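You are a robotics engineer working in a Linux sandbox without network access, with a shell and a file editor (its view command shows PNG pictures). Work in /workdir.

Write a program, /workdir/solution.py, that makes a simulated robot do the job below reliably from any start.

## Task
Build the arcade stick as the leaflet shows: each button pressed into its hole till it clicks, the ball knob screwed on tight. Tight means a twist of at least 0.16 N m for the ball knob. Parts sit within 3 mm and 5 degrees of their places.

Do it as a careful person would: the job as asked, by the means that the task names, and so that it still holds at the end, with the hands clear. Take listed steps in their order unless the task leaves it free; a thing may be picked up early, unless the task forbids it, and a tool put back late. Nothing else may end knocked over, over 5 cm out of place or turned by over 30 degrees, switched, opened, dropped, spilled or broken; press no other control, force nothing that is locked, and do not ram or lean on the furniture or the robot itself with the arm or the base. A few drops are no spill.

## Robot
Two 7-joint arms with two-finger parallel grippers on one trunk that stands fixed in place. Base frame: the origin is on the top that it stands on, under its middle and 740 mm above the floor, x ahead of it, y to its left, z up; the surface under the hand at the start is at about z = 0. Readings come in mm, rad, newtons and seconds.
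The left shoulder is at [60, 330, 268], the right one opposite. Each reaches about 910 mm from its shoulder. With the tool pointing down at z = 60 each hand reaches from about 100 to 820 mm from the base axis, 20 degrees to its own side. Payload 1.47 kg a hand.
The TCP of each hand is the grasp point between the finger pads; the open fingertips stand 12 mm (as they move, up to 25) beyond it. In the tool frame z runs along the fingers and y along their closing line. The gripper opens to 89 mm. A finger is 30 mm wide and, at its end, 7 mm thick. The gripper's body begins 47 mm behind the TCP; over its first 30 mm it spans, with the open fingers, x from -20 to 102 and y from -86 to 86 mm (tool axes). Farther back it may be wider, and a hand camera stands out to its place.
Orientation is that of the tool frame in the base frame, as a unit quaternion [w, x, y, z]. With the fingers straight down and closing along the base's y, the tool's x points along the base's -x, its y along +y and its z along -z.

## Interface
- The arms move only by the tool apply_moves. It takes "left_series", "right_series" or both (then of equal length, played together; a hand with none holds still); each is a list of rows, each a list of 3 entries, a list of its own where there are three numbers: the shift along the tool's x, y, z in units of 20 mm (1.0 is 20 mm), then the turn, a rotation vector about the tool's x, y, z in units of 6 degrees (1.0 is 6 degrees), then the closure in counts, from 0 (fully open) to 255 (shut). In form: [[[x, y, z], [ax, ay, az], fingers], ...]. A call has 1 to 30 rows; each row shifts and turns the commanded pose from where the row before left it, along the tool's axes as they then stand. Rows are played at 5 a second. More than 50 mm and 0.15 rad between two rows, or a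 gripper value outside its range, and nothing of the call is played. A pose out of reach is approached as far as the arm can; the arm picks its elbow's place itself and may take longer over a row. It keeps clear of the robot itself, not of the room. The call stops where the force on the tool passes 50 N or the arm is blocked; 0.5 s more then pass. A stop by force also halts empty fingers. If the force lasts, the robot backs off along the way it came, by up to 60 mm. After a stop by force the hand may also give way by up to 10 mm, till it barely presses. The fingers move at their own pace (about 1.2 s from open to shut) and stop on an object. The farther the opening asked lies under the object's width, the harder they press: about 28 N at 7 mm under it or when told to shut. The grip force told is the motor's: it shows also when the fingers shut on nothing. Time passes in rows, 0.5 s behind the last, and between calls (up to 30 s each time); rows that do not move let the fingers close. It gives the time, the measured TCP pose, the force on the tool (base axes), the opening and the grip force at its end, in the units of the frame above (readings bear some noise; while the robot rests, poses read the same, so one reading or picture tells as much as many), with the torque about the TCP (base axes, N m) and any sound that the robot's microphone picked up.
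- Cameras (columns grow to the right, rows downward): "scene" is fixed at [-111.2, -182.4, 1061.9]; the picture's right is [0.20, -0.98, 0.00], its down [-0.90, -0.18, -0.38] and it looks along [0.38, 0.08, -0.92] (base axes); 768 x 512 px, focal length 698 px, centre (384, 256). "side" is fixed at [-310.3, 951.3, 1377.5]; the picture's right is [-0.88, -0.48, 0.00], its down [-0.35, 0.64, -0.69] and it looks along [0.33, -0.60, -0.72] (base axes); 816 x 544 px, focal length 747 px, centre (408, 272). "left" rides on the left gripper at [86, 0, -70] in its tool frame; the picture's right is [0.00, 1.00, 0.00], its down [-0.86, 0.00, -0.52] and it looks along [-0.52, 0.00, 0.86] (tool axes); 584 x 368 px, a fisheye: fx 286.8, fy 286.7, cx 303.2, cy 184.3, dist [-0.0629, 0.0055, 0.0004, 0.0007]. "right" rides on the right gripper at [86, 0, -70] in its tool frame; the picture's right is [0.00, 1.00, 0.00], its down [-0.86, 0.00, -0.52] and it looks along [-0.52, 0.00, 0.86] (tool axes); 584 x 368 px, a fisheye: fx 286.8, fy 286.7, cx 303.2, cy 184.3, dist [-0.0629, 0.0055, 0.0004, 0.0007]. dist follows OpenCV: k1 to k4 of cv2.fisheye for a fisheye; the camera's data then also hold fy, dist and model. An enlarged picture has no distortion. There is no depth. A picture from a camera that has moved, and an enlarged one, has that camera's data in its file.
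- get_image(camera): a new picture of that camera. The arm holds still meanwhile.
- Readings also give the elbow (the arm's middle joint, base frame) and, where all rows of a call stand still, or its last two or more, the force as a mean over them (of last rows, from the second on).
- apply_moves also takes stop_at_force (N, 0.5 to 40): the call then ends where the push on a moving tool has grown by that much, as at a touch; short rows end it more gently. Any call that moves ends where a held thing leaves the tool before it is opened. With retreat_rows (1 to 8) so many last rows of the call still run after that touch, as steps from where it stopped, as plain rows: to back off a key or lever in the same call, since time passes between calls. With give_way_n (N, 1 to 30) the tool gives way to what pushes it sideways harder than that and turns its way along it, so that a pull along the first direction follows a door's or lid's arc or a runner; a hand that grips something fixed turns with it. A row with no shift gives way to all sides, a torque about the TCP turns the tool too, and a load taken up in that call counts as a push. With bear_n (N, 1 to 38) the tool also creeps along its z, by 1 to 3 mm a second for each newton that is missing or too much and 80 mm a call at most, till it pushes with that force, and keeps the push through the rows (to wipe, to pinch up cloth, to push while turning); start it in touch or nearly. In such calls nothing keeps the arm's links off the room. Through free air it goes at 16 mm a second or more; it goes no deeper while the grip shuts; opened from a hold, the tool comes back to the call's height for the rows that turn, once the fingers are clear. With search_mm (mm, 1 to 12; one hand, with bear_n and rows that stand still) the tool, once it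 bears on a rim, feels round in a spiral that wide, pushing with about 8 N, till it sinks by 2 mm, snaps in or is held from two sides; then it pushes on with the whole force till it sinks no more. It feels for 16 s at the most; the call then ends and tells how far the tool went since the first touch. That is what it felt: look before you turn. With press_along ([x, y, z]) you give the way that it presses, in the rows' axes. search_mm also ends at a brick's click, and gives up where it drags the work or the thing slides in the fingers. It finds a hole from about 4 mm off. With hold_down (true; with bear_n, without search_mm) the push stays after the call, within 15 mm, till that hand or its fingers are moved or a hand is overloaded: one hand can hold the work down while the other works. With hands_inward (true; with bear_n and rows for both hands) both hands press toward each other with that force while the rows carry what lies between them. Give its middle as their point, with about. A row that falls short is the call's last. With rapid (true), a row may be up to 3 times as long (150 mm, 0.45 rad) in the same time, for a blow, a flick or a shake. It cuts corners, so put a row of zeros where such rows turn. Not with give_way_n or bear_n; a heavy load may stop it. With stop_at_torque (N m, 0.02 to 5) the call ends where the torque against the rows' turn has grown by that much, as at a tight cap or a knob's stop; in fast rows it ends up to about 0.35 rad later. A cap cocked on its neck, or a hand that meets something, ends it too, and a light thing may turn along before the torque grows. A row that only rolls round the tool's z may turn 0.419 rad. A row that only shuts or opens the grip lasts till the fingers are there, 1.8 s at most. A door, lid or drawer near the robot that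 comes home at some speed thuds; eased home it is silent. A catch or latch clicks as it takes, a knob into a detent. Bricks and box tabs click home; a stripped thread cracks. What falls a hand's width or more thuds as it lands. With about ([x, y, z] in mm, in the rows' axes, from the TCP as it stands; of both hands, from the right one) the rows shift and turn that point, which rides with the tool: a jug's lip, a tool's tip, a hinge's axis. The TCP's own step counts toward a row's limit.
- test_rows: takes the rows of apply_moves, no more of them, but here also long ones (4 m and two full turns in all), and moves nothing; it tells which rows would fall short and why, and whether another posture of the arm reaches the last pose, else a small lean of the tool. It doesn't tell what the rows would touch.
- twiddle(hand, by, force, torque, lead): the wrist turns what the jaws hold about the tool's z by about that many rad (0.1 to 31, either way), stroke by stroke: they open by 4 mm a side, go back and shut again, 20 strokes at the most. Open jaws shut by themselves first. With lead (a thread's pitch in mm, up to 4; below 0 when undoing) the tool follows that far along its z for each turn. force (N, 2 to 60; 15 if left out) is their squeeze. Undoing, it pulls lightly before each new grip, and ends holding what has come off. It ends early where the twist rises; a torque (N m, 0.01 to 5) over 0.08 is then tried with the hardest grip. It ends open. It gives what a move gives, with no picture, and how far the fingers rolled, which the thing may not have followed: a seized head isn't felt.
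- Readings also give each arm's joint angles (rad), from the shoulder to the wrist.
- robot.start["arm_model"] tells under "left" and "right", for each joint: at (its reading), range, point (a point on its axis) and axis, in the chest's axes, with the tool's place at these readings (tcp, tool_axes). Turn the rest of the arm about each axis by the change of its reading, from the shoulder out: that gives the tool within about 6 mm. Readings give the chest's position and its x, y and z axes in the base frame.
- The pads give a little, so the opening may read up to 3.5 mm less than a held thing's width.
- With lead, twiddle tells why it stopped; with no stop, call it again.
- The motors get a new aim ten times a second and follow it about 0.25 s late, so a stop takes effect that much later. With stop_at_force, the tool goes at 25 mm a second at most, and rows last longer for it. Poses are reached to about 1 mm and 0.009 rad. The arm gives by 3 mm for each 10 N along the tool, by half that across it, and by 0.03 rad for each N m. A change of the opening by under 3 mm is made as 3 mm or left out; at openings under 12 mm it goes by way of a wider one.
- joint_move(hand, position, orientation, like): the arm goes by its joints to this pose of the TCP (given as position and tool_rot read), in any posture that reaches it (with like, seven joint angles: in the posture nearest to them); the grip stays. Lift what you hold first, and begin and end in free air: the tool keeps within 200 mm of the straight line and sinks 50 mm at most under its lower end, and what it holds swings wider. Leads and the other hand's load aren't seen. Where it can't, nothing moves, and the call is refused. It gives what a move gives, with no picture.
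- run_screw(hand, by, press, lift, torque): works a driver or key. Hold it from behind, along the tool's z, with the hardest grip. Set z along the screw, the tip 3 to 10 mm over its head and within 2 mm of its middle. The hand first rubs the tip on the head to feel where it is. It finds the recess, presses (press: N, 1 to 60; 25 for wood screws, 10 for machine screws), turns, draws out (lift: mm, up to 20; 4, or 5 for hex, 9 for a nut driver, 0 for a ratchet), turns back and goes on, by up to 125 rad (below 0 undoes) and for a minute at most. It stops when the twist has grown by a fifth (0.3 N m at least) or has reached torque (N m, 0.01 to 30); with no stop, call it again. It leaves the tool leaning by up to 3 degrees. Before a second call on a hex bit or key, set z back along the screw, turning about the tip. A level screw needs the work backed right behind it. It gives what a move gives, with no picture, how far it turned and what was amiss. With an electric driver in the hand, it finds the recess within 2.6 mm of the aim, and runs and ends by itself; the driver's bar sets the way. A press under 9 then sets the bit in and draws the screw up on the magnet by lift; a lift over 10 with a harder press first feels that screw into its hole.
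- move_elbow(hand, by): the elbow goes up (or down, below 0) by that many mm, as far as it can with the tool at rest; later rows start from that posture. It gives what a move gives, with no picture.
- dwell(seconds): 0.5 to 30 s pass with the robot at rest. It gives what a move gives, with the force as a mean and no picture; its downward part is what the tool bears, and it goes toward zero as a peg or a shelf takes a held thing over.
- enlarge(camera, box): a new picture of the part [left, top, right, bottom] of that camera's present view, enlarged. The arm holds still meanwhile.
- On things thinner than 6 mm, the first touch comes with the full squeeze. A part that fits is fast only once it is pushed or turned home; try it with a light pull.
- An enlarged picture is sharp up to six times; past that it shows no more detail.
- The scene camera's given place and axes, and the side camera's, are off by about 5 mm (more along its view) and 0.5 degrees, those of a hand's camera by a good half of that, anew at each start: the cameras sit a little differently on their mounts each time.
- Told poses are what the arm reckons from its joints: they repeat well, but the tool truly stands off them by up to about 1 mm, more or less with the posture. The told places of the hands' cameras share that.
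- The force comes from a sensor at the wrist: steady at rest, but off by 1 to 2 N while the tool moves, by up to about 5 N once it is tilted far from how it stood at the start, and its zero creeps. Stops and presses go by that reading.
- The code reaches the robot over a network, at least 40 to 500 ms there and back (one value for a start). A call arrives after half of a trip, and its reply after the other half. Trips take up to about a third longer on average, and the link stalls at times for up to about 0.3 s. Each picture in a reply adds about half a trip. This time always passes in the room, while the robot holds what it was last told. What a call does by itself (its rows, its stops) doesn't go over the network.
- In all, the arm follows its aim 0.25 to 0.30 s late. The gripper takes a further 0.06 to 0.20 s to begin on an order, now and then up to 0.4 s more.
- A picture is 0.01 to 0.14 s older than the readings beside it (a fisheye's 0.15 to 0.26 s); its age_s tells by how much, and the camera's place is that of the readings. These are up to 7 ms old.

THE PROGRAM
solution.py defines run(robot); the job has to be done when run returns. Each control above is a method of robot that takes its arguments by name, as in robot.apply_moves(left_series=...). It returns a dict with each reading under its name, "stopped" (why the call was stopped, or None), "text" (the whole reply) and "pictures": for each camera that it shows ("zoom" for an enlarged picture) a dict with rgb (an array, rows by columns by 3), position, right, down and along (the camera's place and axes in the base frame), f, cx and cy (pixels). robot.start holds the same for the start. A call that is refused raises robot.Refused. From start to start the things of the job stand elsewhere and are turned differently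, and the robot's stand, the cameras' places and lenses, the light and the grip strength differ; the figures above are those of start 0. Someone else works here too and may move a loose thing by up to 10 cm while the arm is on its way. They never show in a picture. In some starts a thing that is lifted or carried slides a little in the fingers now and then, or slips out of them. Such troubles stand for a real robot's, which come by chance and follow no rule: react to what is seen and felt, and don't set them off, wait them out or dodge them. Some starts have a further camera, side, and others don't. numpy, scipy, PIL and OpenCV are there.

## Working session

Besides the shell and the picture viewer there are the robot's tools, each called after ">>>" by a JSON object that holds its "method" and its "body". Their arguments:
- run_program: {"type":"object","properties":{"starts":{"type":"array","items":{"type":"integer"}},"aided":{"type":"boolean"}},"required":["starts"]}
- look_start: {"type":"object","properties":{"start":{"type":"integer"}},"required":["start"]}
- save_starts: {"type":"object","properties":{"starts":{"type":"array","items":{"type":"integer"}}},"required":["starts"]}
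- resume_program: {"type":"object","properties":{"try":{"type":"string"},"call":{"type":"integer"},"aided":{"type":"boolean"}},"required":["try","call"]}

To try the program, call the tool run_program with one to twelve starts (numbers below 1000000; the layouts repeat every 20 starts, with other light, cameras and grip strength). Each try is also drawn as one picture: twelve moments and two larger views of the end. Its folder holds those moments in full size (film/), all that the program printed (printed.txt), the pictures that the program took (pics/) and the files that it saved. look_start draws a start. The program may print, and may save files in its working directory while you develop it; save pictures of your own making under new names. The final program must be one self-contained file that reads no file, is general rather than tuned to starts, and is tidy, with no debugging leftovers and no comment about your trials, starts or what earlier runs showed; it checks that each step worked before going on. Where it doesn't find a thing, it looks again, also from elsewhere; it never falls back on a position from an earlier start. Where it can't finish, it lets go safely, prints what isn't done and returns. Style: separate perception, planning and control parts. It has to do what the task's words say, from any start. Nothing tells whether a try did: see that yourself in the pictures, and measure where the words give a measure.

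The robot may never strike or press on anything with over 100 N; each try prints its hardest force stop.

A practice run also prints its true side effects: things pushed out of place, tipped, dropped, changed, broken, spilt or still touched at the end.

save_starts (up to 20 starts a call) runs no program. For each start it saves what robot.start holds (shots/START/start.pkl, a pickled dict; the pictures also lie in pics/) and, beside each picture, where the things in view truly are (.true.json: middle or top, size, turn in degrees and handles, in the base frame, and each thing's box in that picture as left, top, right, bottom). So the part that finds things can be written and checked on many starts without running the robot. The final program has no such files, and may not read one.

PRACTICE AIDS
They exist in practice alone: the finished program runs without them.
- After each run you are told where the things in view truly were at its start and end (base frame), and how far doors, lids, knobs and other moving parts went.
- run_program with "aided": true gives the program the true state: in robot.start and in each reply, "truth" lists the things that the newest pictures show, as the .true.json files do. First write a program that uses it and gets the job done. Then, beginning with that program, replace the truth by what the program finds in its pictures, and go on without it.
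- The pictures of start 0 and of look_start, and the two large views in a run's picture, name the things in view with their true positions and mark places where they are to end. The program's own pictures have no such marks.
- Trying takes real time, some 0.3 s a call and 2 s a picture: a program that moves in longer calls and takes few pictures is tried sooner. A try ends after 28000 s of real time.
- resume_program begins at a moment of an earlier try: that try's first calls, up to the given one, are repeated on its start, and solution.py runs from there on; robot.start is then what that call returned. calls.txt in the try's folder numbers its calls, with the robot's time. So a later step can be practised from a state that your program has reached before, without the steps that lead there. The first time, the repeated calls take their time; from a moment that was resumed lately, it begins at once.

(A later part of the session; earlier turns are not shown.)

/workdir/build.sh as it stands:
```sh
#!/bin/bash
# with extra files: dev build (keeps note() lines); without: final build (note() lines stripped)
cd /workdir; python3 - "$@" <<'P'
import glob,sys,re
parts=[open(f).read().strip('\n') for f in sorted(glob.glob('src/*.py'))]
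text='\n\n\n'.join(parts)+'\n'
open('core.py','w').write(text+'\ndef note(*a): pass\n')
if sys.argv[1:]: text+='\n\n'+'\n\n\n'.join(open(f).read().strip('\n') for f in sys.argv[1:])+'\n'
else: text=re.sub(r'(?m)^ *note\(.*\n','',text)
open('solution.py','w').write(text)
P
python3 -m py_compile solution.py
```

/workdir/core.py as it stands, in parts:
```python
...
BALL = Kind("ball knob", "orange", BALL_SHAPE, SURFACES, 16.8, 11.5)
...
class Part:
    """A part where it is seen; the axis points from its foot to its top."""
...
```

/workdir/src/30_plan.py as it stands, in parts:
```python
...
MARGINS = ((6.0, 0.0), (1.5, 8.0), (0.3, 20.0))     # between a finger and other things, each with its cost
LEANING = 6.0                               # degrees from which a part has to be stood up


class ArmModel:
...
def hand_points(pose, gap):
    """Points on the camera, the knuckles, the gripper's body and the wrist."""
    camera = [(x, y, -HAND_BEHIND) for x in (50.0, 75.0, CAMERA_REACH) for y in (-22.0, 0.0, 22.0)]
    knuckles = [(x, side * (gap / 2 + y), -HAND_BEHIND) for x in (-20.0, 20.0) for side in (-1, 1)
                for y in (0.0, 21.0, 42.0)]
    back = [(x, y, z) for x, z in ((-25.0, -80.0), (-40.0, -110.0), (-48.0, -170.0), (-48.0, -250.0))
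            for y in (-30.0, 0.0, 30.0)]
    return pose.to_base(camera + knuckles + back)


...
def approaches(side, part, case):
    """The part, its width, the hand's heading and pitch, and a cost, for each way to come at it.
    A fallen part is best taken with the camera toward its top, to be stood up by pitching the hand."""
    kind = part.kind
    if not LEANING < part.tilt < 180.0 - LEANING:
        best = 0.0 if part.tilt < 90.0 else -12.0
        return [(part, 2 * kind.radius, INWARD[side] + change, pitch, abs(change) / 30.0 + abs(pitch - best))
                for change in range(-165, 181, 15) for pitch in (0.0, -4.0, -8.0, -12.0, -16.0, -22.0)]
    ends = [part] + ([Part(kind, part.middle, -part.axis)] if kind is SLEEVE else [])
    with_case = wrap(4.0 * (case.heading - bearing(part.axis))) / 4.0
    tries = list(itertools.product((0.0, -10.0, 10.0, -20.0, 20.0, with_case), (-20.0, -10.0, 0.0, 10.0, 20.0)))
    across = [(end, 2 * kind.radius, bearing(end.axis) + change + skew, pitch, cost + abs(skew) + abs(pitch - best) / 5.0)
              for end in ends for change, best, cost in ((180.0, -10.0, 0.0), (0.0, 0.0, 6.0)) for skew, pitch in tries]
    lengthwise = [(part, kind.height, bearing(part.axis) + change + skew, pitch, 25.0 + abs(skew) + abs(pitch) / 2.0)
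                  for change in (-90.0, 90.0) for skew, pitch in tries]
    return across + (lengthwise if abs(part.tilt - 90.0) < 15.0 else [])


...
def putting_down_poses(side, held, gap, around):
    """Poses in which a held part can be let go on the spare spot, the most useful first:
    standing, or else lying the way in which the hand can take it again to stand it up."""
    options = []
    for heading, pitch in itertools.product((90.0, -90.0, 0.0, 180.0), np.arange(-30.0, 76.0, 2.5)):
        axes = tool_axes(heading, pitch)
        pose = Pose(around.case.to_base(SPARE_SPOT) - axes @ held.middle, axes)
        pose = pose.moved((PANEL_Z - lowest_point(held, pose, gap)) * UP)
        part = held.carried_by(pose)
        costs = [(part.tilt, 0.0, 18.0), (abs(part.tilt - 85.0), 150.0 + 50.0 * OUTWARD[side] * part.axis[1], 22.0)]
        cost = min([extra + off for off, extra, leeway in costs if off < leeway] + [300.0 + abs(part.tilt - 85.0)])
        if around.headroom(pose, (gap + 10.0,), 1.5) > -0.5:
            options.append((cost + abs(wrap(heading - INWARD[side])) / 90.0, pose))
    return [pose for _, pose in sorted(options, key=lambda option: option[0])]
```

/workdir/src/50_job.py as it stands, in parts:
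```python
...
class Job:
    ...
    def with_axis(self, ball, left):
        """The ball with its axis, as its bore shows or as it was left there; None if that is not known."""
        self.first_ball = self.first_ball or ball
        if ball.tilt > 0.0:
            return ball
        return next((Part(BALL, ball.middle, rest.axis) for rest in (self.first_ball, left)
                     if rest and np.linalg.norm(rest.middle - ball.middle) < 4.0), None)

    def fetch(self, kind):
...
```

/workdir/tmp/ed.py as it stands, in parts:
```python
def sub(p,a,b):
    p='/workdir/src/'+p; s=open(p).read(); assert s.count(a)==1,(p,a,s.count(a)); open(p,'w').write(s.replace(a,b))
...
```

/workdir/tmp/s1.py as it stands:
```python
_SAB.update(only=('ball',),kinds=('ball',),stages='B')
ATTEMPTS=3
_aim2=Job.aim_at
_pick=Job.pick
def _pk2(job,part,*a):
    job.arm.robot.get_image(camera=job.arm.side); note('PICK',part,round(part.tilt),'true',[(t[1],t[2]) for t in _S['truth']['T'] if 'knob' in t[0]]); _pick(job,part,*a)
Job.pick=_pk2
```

```bash
cd /workdir/tmp; cat ed.py; python3 - <<'P'
from ed import *
sub('../src/30_plan.py', """    back = [(x, y, z) for x, z in ((-25.0, -80.0), (-40.0, -110.0), (-48.0, -170.0), (-48.0, -250.0))
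            for y in (-30.0, 0.0, 30.0)]
""", """    back = [(-52.0, y, z) for z in (-78.0, -120.0, -170.0, -250.0) for y in (-30.0, 0.0, 30.0)]
""")
sub('../src/50_job.py', """        if ball.tilt > 0.0:
            return ball
        return next((Part(BALL, ball.middle, rest.axis) for rest in (self.first_ball, left)
                     if rest and np.linalg.norm(rest.middle - ball.middle) < 4.0), None)
""", """        if ball.tilt > 0.0 or np.linalg.norm(self.first_ball.middle - ball.middle) < 4.0:
            return ball
        if left and np.linalg.norm(left.middle - ball.middle) < 10.0:
            return ball if left.tilt < RIGHTING else Part(BALL, ball.middle, left.axis)
        return None
""")
sub('../src/30_plan.py', """LEANING = 6.0                               # degrees from which a part has to be stood up
""", """LEANING = 6.0                               # degrees from which a part has to be stood up
RIGHTING = 18.0                             # degrees up to which a part that is let go falls onto its foot
""")
sub('../src/30_plan.py', "costs = [(part.tilt, 0.0, 18.0),", "costs = [(part.tilt, 0.0, RIGHTING),")
P
cd ..; git status 2>/dev/null | head -2; grep -n "RIGHTING" src/*.py
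```

```text
def sub(p,a,b):
    p='/workdir/src/'+p; s=open(p).read(); assert s.count(a)==1,(p,a,s.count(a)); open(p,'w').write(s.replace(a,b))
def between(p,a,b,new):
    p='/workdir/src/'+p; s=open(p).read(); assert s.count(a)==1,(p,a,s.count(a)); i=s.index(a); j=s.index(b,i) if b else len(s); open(p,'w').write(s[:i]+new+s[j:])
src/30_plan.py:14:RIGHTING = 18.0                             # degrees up to which a part that is let go falls onto its foot
src/30_plan.py:303:        costs = [(part.tilt, 0.0, RIGHTING), (abs(part.tilt - 85.0), 150.0 + 50.0 * OUTWARD[side] * part.axis[1], 22.0)]
src/50_job.py:201:            return ball if left.tilt < RIGHTING else Part(BALL, ball.middle, left.axis)
```

```bash
cd /workdir; ./build.sh tmp/dev.py tmp/sab.py tmp/s1.py
```

```text
(no output)
```

>>> {"method": "run_program", "body": {"starts": [1,2,4,6], "aided": true}}

```text
start 1: the program ran to its end; ended at 908 s after 603 calls; force stops 0; side effects: none; picture: runs/032_start1/film.png
truly, at the start (base frame, mm): shaft sleeve middle [337.0, 346.0, 33.0], turned -90.0 degrees; dust washer middle [337.0, 282.0, 29.0], turned -90.0 degrees; green arcade button middle [215.0, 341.0, 20.0], turned -90.0 degrees; red arcade button middle [215.0, 279.0, 20.0], turned -90.0 degrees; yellow arcade button middle [281.0, 401.0, 16.0], turned 130.0 degrees; blue arcade button middle [273.0, 279.0, 20.0], turned -90.0 degrees; yellow arcade button middle [213.0, -147.0, 20.0], turned -94.0 degrees; blue arcade button middle [208.0, -209.0, 20.0], turned -94.0 degrees; red arcade button middle [309.0, -296.0, 16.0], turned -23.0 degrees; green arcade button middle [238.0, -302.0, 16.0], turned 27.0 degrees; ball knob middle [332.0, -187.0, 37.0], turned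 -94.0 degrees; arcade stick leaflet middle [577.0, -193.0, 133.0], turned -84.0 degrees; ball holder middle [272.0, -183.0, 14.0], turned -94.0 degrees; arcade stick case middle [282.0, 60.0, 45.0], turned -90.0 degrees; teal t-shirt middle [530.0, 184.0, 46.0], its own corners (two of the hem, then the upper outer ends) [[629.0, 141.0, 2.0], [597.0, 160.0, 2.0], [627.0, 223.0, 31.0], [626.0, 210.0, 4.0]], the middle of its top edge [472.0, 205.0, 79.0], 13% lying open; sleeve holder middle [277.0, 310.0, 16.0], turned -90.0 degrees
truly, at the end (base frame, mm): shaft sleeve middle [337.0, 346.0, 33.0], turned -90.0 degrees; dust washer middle [337.0, 282.0, 29.0], turned -90.0 degrees; green arcade button middle [215.0, 341.0, 20.0], turned -90.0 degrees; red arcade button middle [215.0, 279.0, 20.0], turned -90.0 degrees; yellow arcade button middle [281.0, 401.0, 16.0], turned 130.0 degrees; blue arcade button middle [273.0, 279.0, 20.0], turned -90.0 degrees; yellow arcade button middle [213.0, -148.0, 20.0], turned -94.0 degrees; blue arcade button middle [208.0, -209.0, 20.0], turned -94.0 degrees; red arcade button middle [309.0, -296.0, 16.0], turned -23.0 degrees; green arcade button middle [238.0, -302.0, 16.0], turned 27.0 degrees; ball knob middle [253.0, 227.0, 17.0], turned -20.0 degrees; sleeve holder middle [277.0, 310.0, 16.0], turned -90.0 degrees; blue jack plug middle [217.0, -523.0, 7.0], turned 94.0 degrees; blue lead middle [344.0, -545.0, 3.0]; green jack plug middle [217.0, 548.0, 7.0], turned -101.0 degrees; green lead middle [344.0, 570.0, 3.0]
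gave up ball knob the ball knob did not come tight
Stopped: the ball knob did not come tight
Not done: red button, yellow button, yellow button, green button, green button, blue button, blue button, shaft sleeve, dust washer, ball knob

start 2: the program ran to its end; ended at 526 s after 223 calls; force stops 0; side effects: none; picture: runs/032_start2/film.png
truly, at the start (base frame, mm): shaft sleeve middle [338.0, 281.0, 33.0], turned -90.0 degrees; dust washer middle [338.0, 217.0, 29.0], turned -90.0 degrees; green arcade button middle [216.0, 276.0, 20.0], turned -90.0 degrees; red arcade button middle [216.0, 214.0, 20.0], turned -90.0 degrees; yellow arcade button middle [267.0, 354.0, 16.0], turned 114.0 degrees; blue arcade button middle [275.0, 276.0, 20.0], turned 142.0 degrees; yellow arcade button middle [215.0, -209.0, 20.0], turned -90.0 degrees; blue arcade button middle [215.0, -271.0, 20.0], turned -90.0 degrees; red arcade button middle [273.0, -209.0, 20.0], turned -90.0 degrees; green arcade button middle [254.0, -360.0, 16.0], turned -58.0 degrees; ball knob middle [337.0, -240.0, 37.0], turned -90.0 degrees; arcade stick leaflet middle [527.0, -292.0, 133.0], turned -97.0 degrees; arcade stick case middle [282.0, 10.0, 45.0], turned -90.0 degrees; ball holder middle [277.0, -240.0, 14.0], turned -90.0 degrees; teal t-shirt middle [530.0, 134.0, 46.0], its own corners (two of the hem, then the upper outer ends) [[629.0, 91.0, 2.0], [597.0, 110.0, 2.0], [627.0, 173.0, 31.0], [626.0, 160.0, 4.0]], the middle of its top edge [472.0, 155.0, 79.0], 13% lying open; sleeve holder middle [278.0, 245.0, 16.0], turned -90.0 degrees
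truly, at the end (base frame, mm): shaft sleeve middle [338.0, 281.0, 33.0], turned -90.0 degrees; dust washer middle [338.0, 217.0, 29.0], turned -90.0 degrees; green arcade button middle [216.0, 276.0, 20.0], turned -90.0 degrees; red arcade button middle [216.0, 214.0, 20.0], turned -90.0 degrees; yellow arcade button middle [267.0, 354.0, 16.0], turned 114.0 degrees; blue arcade button middle [275.0, 276.0, 20.0], turned 142.0 degrees; yellow arcade button middle [215.0, -209.0, 20.0], turned -90.0 degrees; blue arcade button middle [215.0, -271.0, 20.0], turned -90.0 degrees; red arcade button middle [273.0, -209.0, 20.0], turned -90.0 degrees; green arcade button middle [254.0, -360.0, 16.0], turned -58.0 degrees; ball knob middle [282.0, 98.0, 97.0], turned 80.0 degrees; green jack plug middle [217.0, 498.0, 7.0], turned -101.0 degrees; green lead middle [344.0, 520.0, 3.0]; arcade stick leaflet middle [527.0, -292.0, 133.0], turned -97.0 degrees; sleeve holder middle [278.0, 245.0, 16.0], turned -90.0 degrees; ball holder middle [277.0, -240.0, 14.0], turned -90.0 degrees
Not done: red button, yellow button, yellow button, green button, green button, blue button, blue button, shaft sleeve, dust washer, ball knob

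start 4: the program ran to its end; ended at 558 s after 252 calls; force stops 0; side effects: none; picture: runs/032_start4/film.png
truly, at the start (base frame, mm): shaft sleeve middle [337.0, 346.0, 33.0], turned -90.0 degrees; dust washer middle [337.0, 282.0, 29.0], turned -90.0 degrees; green arcade button middle [215.0, 341.0, 20.0], turned -90.0 degrees; red arcade button middle [215.0, 279.0, 20.0], turned -90.0 degrees; yellow arcade button middle [271.0, 399.0, 16.0], turned -88.0 degrees; blue arcade button middle [274.0, 341.0, 20.0], turned 87.0 degrees; yellow arcade button middle [215.0, -159.0, 20.0], turned -90.0 degrees; blue arcade button middle [246.0, -310.0, 16.0], turned 23.0 degrees; red arcade button middle [273.0, -159.0, 20.0], turned -90.0 degrees; green arcade button middle [273.0, -221.0, 20.0], turned -90.0 degrees; ball knob middle [337.0, -190.0, 37.0], turned -90.0 degrees; arcade stick leaflet middle [520.0, -185.0, 133.0], turned -89.0 degrees; sleeve holder middle [277.0, 310.0, 16.0], turned -90.0 degrees; arcade stick case middle [282.0, 60.0, 45.0], turned -90.0 degrees; teal t-shirt middle [530.0, 184.0, 46.0], its own corners (two of the hem, then the upper outer ends) [[629.0, 141.0, 2.0], [597.0, 160.0, 2.0], [627.0, 223.0, 31.0], [626.0, 210.0, 4.0]], the middle of its top edge [472.0, 205.0, 79.0], 13% lying open; ball holder middle [277.0, -190.0, 14.0], turned -90.0 degrees
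truly, at the end (base frame, mm): shaft sleeve middle [337.0, 346.0, 33.0], turned -90.0 degrees; dust washer middle [337.0, 282.0, 29.0], turned -90.0 degrees; green arcade button middle [215.0, 341.0, 20.0], turned -90.0 degrees; red arcade button middle [215.0, 279.0, 20.0], turned -90.0 degrees; yellow arcade button middle [271.0, 399.0, 16.0], turned -88.0 degrees; blue arcade button middle [274.0, 341.0, 20.0], turned 87.0 degrees; yellow arcade button middle [215.0, -159.0, 20.0], turned -90.0 degrees; blue arcade button middle [246.0, -310.0, 16.0], turned 23.0 degrees; red arcade button middle [273.0, -159.0, 20.0], turned -90.0 degrees; green arcade button middle [273.0, -221.0, 20.0], turned -90.0 degrees; ball knob middle [282.0, 148.0, 97.0], turned 69.0 degrees; sleeve holder middle [277.0, 310.0, 16.0], turned -90.0 degrees; blue jack plug middle [217.0, -523.0, 7.0], turned 94.0 degrees; blue lead middle [344.0, -545.0, 3.0]; green jack plug middle [217.0, 548.0, 7.0], turned -101.0 degrees; green lead middle [344.0, 570.0, 3.0]
Not done: red button, yellow button, yellow button, green button, green button, blue button, blue button, shaft sleeve, dust washer, ball knob

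start 6: the program ran to its end; ended at 610 s after 250 calls; force stops 0; side effects: none; picture: runs/032_start6/film.png
truly, at the start (base frame, mm): shaft sleeve middle [337.0, 296.0, 33.0], turned -90.0 degrees; dust washer middle [337.0, 232.0, 29.0], turned -90.0 degrees; green arcade button middle [215.0, 291.0, 20.0], turned -90.0 degrees; red arcade button middle [215.0, 229.0, 20.0], turned -90.0 degrees; yellow arcade button middle [273.0, 291.0, 20.0], turned -90.0 degrees; blue arcade button middle [273.0, 229.0, 20.0], turned -90.0 degrees; yellow arcade button middle [236.0, -352.0, 16.0], turned -131.0 degrees; blue arcade button middle [316.0, -351.0, 16.0], turned 153.0 degrees; red arcade button middle [273.0, -209.0, 20.0], turned -90.0 degrees; green arcade button middle [273.0, -271.0, 20.0], turned -90.0 degrees; ball knob middle [337.0, -240.0, 37.0], turned -90.0 degrees; arcade stick leaflet middle [547.0, -220.0, 133.0], turned -87.0 degrees; ball holder middle [277.0, -240.0, 14.0], turned -90.0 degrees; teal t-shirt middle [530.0, 134.0, 46.0], its own corners (two of the hem, then the upper outer ends) [[629.0, 91.0, 2.0], [597.0, 110.0, 2.0], [627.0, 173.0, 31.0], [626.0, 160.0, 4.0]], the middle of its top edge [472.0, 155.0, 79.0], 13% lying open; arcade stick case middle [282.0, 10.0, 45.0], turned -90.0 degrees; sleeve holder middle [277.0, 260.0, 16.0], turned -90.0 degrees
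truly, at the end (base frame, mm): shaft sleeve middle [337.0, 296.0, 33.0], turned -90.0 degrees; dust washer middle [337.0, 232.0, 29.0], turned -90.0 degrees; green arcade button middle [215.0, 291.0, 20.0], turned -90.0 degrees; red arcade button middle [215.0, 229.0, 20.0], turned -90.0 degrees; yellow arcade button middle [273.0, 291.0, 20.0], turned -90.0 degrees; blue arcade button middle [273.0, 229.0, 20.0], turned -90.0 degrees; yellow arcade button middle [236.0, -352.0, 16.0], turned -131.0 degrees; blue arcade button middle [316.0, -351.0, 16.0], turned 153.0 degrees; red arcade button middle [273.0, -209.0, 20.0], turned -90.0 degrees; green arcade button middle [273.0, -271.0, 20.0], turned -90.0 degrees; ball knob middle [282.0, 98.0, 97.0], turned 11.0 degrees; green jack plug middle [217.0, 498.0, 7.0], turned -101.0 degrees; green lead middle [344.0, 520.0, 3.0]; sleeve holder middle [277.0, 260.0, 16.0], turned -90.0 degrees; ball holder middle [277.0, -240.0, 14.0], turned -90.0 degrees; blue jack plug middle [217.0, -573.0, 7.0], turned 94.0 degrees
Not done: red button, yellow button, yellow button, green button, green button, blue button, blue button, shaft sleeve, dust washer, ball knob
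```

```bash
cd /workdir; grep -v "bores\|match" runs/032_start1/log.txt | cut -c1-220 | tail -60; for s in 2 4 6; do echo == $s; grep -h "PICK\|TROUBLE\|SAB\|touched\|DONE" runs/032_start$s/log.txt | cut -c1-200; done
```

```text
#334 469s   touched at [0.25,-0.36,0.14]
#337 474s TROUBLE the ball knob did not stand up
#347 485s on place ball knob 0.04 [0.0,-0.65,8.55]
#357 497s PICK ball knob@[336.63,176.4,83.53]ax[0.43,-0.29,-0.85] 149 true (((345.0,171.0,69.0),147))
#360 503s grasp [342.23,172.64,81.22] 146.17 10.0 11.5 4.0
#367 515s gripped 35.0 [0.17,0.96,0.18] [0.94,0.2,-0.18]
#374 526s put down [343.75,160.5,75.75] -90.0 65.0 93.74
#376 531s   touched at [-0.15,0.0,0.05]
#390 548s PICK ball knob@[340.3,190.85,85.57]ax[0.07,0.21,-0.97] 167 true (((342.0,194.0,69.0),164))
#393 553s grasp [342.17,196.59,81.19] -108.07 10.0 11.5 0.0
#396 558s gripped 33.8 [0.13,0.91,0.41] [0.67,0.04,0.14]
#403 568s put down [343.75,160.71,75.79] -90.0 65.0 91.97
#405 572s   touched at [0.05,-0.11,0.11]
#419 590s PICK ball knob@[341.17,191.32,85.57]ax[0.02,0.22,-0.97] 167 true (((342.0,195.0,69.0),164))
#422 595s grasp [341.74,197.31,81.19] -95.42 10.0 11.5 0.0
#425 600s gripped 34.6 [0.16,-0.11,-0.29] [0.7,0.45,-0.18]
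#432 610s put down [343.75,161.12,75.76] -90.0 65.0 91.95
#434 614s   touched at [0.35,-0.32,0.04]
#448 632s PICK ball knob@[343.72,191.09,85.65]ax[0.04,0.2,-0.98] 168 true (((344.0,194.0,69.0),164))
#451 636s grasp [344.89,196.64,81.19] -101.85 10.0 11.5 0.0
#458 647s gripped 34.6 [0.21,0.06,0.81] [0.54,0.27,-0.33]
#465 656s put down [343.75,160.12,75.76] -90.0 65.0 93.24
#467 661s   touched at [0.05,-0.02,0.04]
#481 679s PICK ball knob@[348.43,153.73,69.93]ax[0.0,1.0,-0.05] 93 true (((349.0,171.0,69.0),84))
#484 684s grasp [348.47,172.68,81.4] -90.13 10.0 11.5 0.0
#490 694s gripped 33.8 [-0.47,-0.88,0.1] [0.9,0.49,-0.26]
#495 700s put down [343.75,171.56,81.75] -90.0 2.5 85.74
#497 704s   touched at [0.15,0.14,0.05]
#511 721s PICK ball knob@[350.28,161.99,67.76]ax[-0.0,1.0,0.07] 86 true (((351.0,179.0,69.0),98))
#514 726s grasp [350.2,180.93,81.37] -89.75 10.0 11.5 0.0
#517 731s gripped 33.8 [0.1,0.87,0.43] [0.6,0.54,0.05]
#524 740s put down [343.75,160.47,75.79] -90.0 65.0 11.01
#526 744s   touched at [0.25,0.23,0.11]
#540 762s PICK ball knob@[343.2,176.4,52.0]ax[0.0,0.0,1.0] 0 true (((344.0,176.0,70.0),34))
#543 767s grasp [343.2,176.4,81.38] -90.0 0.0 11.5 0.0
#550 777s gripped 33.8 [0.2,0.2,0.92] [0.33,0.12,0.13]
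#555 782s refined [-0.4,-0.36,0.0]
#556 782s in hand 0.78 0.78 [-0.45,-0.45,0.0]
#562 790s lowered [0.58,-0.3,88.9] [0.6,-0.1,0.4]
#566 793s refined [0.36,0.09,0.0]
#567 793s in hand 0.77 0.77 [-0.45,-0.45,-0.25]
#573 802s lowered [0.82,0.41,88.8] [0.8,0.3,0.2]
#574 819s FELT 89.2 None
#578 822s refined [-0.16,0.11,0.0]
#579 822s in hand 0.77 0.77 [0.05,-0.45,-0.75]
#584 829s lowered [0.09,-0.78,89.0] [0.8,0.4,0.3]
#585 846s FELT 88.8 None
#589 849s refined [-0.12,-0.17,0.0]
#590 849s in hand 0.76 0.76 [-0.2,-0.7,-0.25]
#592 853s lowered [-0.05,-0.19,88.9] [0.9,0.4,0.2]
#593 870s FELT 87.1 None
#593 870s off centre [-0.2,-0.0,0.48] 0.34
#594 892s   STOP twiddle the grip shut on nothing
#595 894s   STOP twiddle the jaws are shut, and hold nothing
#596 896s   STOP twiddle the jaws are shut, and hold nothing
#597 898s   STOP twiddle the jaws are shut, and hold nothing
#598 900s   STOP twiddle the jaws are shut, and hold nothing
#598 900s twisted False the jaws are shut, and hold nothing
#600 903s TROUBLE the ball knob did not come tight
#600 903s GAVE UP ball knob the ball knob did not come tight
== 2
#53 74s PICK ball knob@[336.61,-238.99,20.0]ax[0.0,0.0,1.0] 0 true (((337.0,-240.0,37.0),0))
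#65 98s SABOTAGE ball knob B 0.67 0 tcp [18.04,-22.17] now (([29.42,-76.28],60.0,62))
#65 98s TROUBLE the ball knob slipped out
#89 132s PICK ball knob@[299.56,-78.41,59.89]ax[0.64,0.77,0.0] 90 true (((311.0,-66.0,60.0),62))
#108 166s   touched at [-0.13,-0.19,-0.13]
#122 186s PICK ball knob@[339.53,141.34,76.8]ax[0.5,-0.73,-0.46] 117 true (((349.0,128.0,69.0),113))
#139 219s   touched at [0.17,-0.75,-0.41]
#153 240s PICK ball knob@[342.83,106.22,67.54]ax[-0.0,1.0,0.09] 85 true (((344.0,123.0,69.0),82))
#172 275s   touched at [0.27,-0.13,0.32]
#186 296s PICK ball knob@[343.27,120.92,52.0]ax[0.0,0.0,1.0] 0 true (((344.0,120.0,69.0),0))
#221 521s DONE ball knob
== 4
#53 78s PICK ball knob@[336.35,-188.8,20.0]ax[0.0,0.0,1.0] 0 true (((337.0,-190.0,37.0),0))
#69 107s SABOTAGE ball knob B 0.58 20 tcp [22.77,-53.91] now (([-23.87,-0.96],61.0,70))
#69 107s TROUBLE the ball knob slipped out
#90 132s PICK ball knob@[245.89,47.49,59.06]ax[0.64,0.77,0.0] 90 true (((257.0,60.0,61.0),70))
#109 165s   touched at [0.26,0.38,-0.23]
#123 184s PICK ball knob@[345.23,178.28,83.73]ax[-0.26,-0.43,-0.87] 150 true (((342.0,169.0,69.0),147))
#140 212s   touched at [0.02,-0.06,1.03]
#154 232s PICK ball knob@[326.66,174.96,77.49]ax[0.86,-0.06,-0.5] 120 true (((343.0,173.0,69.0),114))
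#171 264s   touched at [-0.04,0.19,0.65]
#185 285s PICK ball knob@[339.08,156.65,69.04]ax[-0.0,1.0,-0.0] 90 true (((340.0,173.0,69.0),82))
#204 317s   touched at [-0.04,-0.65,0.65]
#218 336s PICK ball knob@[343.19,170.44,52.0]ax[0.0,0.0,1.0] 0 true (((344.0,169.0,69.0),0))
#249 554s DONE ball knob
== 6
#53 84s PICK ball knob@[335.66,-239.52,20.0]ax[0.0,0.0,1.0] 0 true (((337.0,-240.0,37.0),0))
#71 118s SABOTAGE ball knob B 0.23 10 tcp [41.53,-170.79] now (([18.58,-194.54],37.0,105))
#71 118s TROUBLE the ball knob slipped out
#95 152s PICK ball knob@[314.68,-182.93,43.27]ax[-0.92,-0.1,-0.37] 112 true (((300.0,-185.0,37.0),105))
#108 180s   touched at [-0.0,-0.52,-0.18]
#122 200s PICK ball knob@[342.56,152.66,85.99]ax[0.03,-0.03,-1.0] 178 true (((343.0,152.0,69.0),180))
#140 236s   touched at [0.4,-0.29,0.05]
#154 258s PICK ball knob@[345.34,103.35,73.28]ax[0.03,0.97,-0.25] 105 true (((346.0,120.0,69.0),98))
#171 290s   touched at [0.1,-0.13,0.23]
#185 311s PICK ball knob@[345.16,105.71,67.41]ax[0.0,1.0,0.09] 85 true (((346.0,123.0,69.0),82))
#203 347s   touched at [-0.2,0.07,0.03]
#217 369s PICK ball knob@[343.47,120.29,52.0]ax[0.0,0.0,1.0] 0 true (((344.0,120.0,69.0),0))
#248 605s DONE ball knob
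```

```bash
cd /workdir/tmp; python3 - <<'P'
from ed import *
sub('30_plan.py', "((180.0, -10.0, 0.0), (0.0, 0.0, 6.0))", "((180.0, -20.0, 0.0), (0.0, 0.0, 6.0))")
P
cd ..; rm -rf tmp/src_ctx6a; cp -r src tmp/src_ctx6a; ./build.sh; cp solution.py tmp/clean_ctx6a.py; ./build.sh tmp/dev.py; cat tmp/odd.py
```

```text
import sys,glob,re
for run in sorted(r for p in sys.argv[1:] for r in glob.glob('/workdir/runs/'+p)):
    print('==',run.split('/')[-1])
    for l in open(run+'/log.txt'):
        w=l.split(); odd=re.search('TROUBLE|STOP|HEARD|SHORT|LEAN|REFUSED|FELT|put down|CASE|Traceback|Error|SABOT|GAVE|DONE',l)
        if 'ELBOW' in l and float(l.split(',')[1])<-475: odd=1
        m=re.search(r'in hand ([\d.]+) ([\d.]+)',l)
        if m and (float(m[2])>float(m[1])+.05 or float(m[2])<.55): odd=1
        m=re.search(r'(match|on place) [a-z ]+ ([\d.]+) ',l)
        if m and float(m[2])<.54: odd=1
        if 'match' in l and 'ax[0.0,0.0,1.0]' not in l: odd=1
        if 'slid False' in l or 'pressed 0' in l or 'refined None' in l: odd=1
        m=re.search(r'calib .* ([\d.]+)$',l)
        if m and float(m[1])>.08: odd=1
        if odd: print(l.rstrip()[:170])
```

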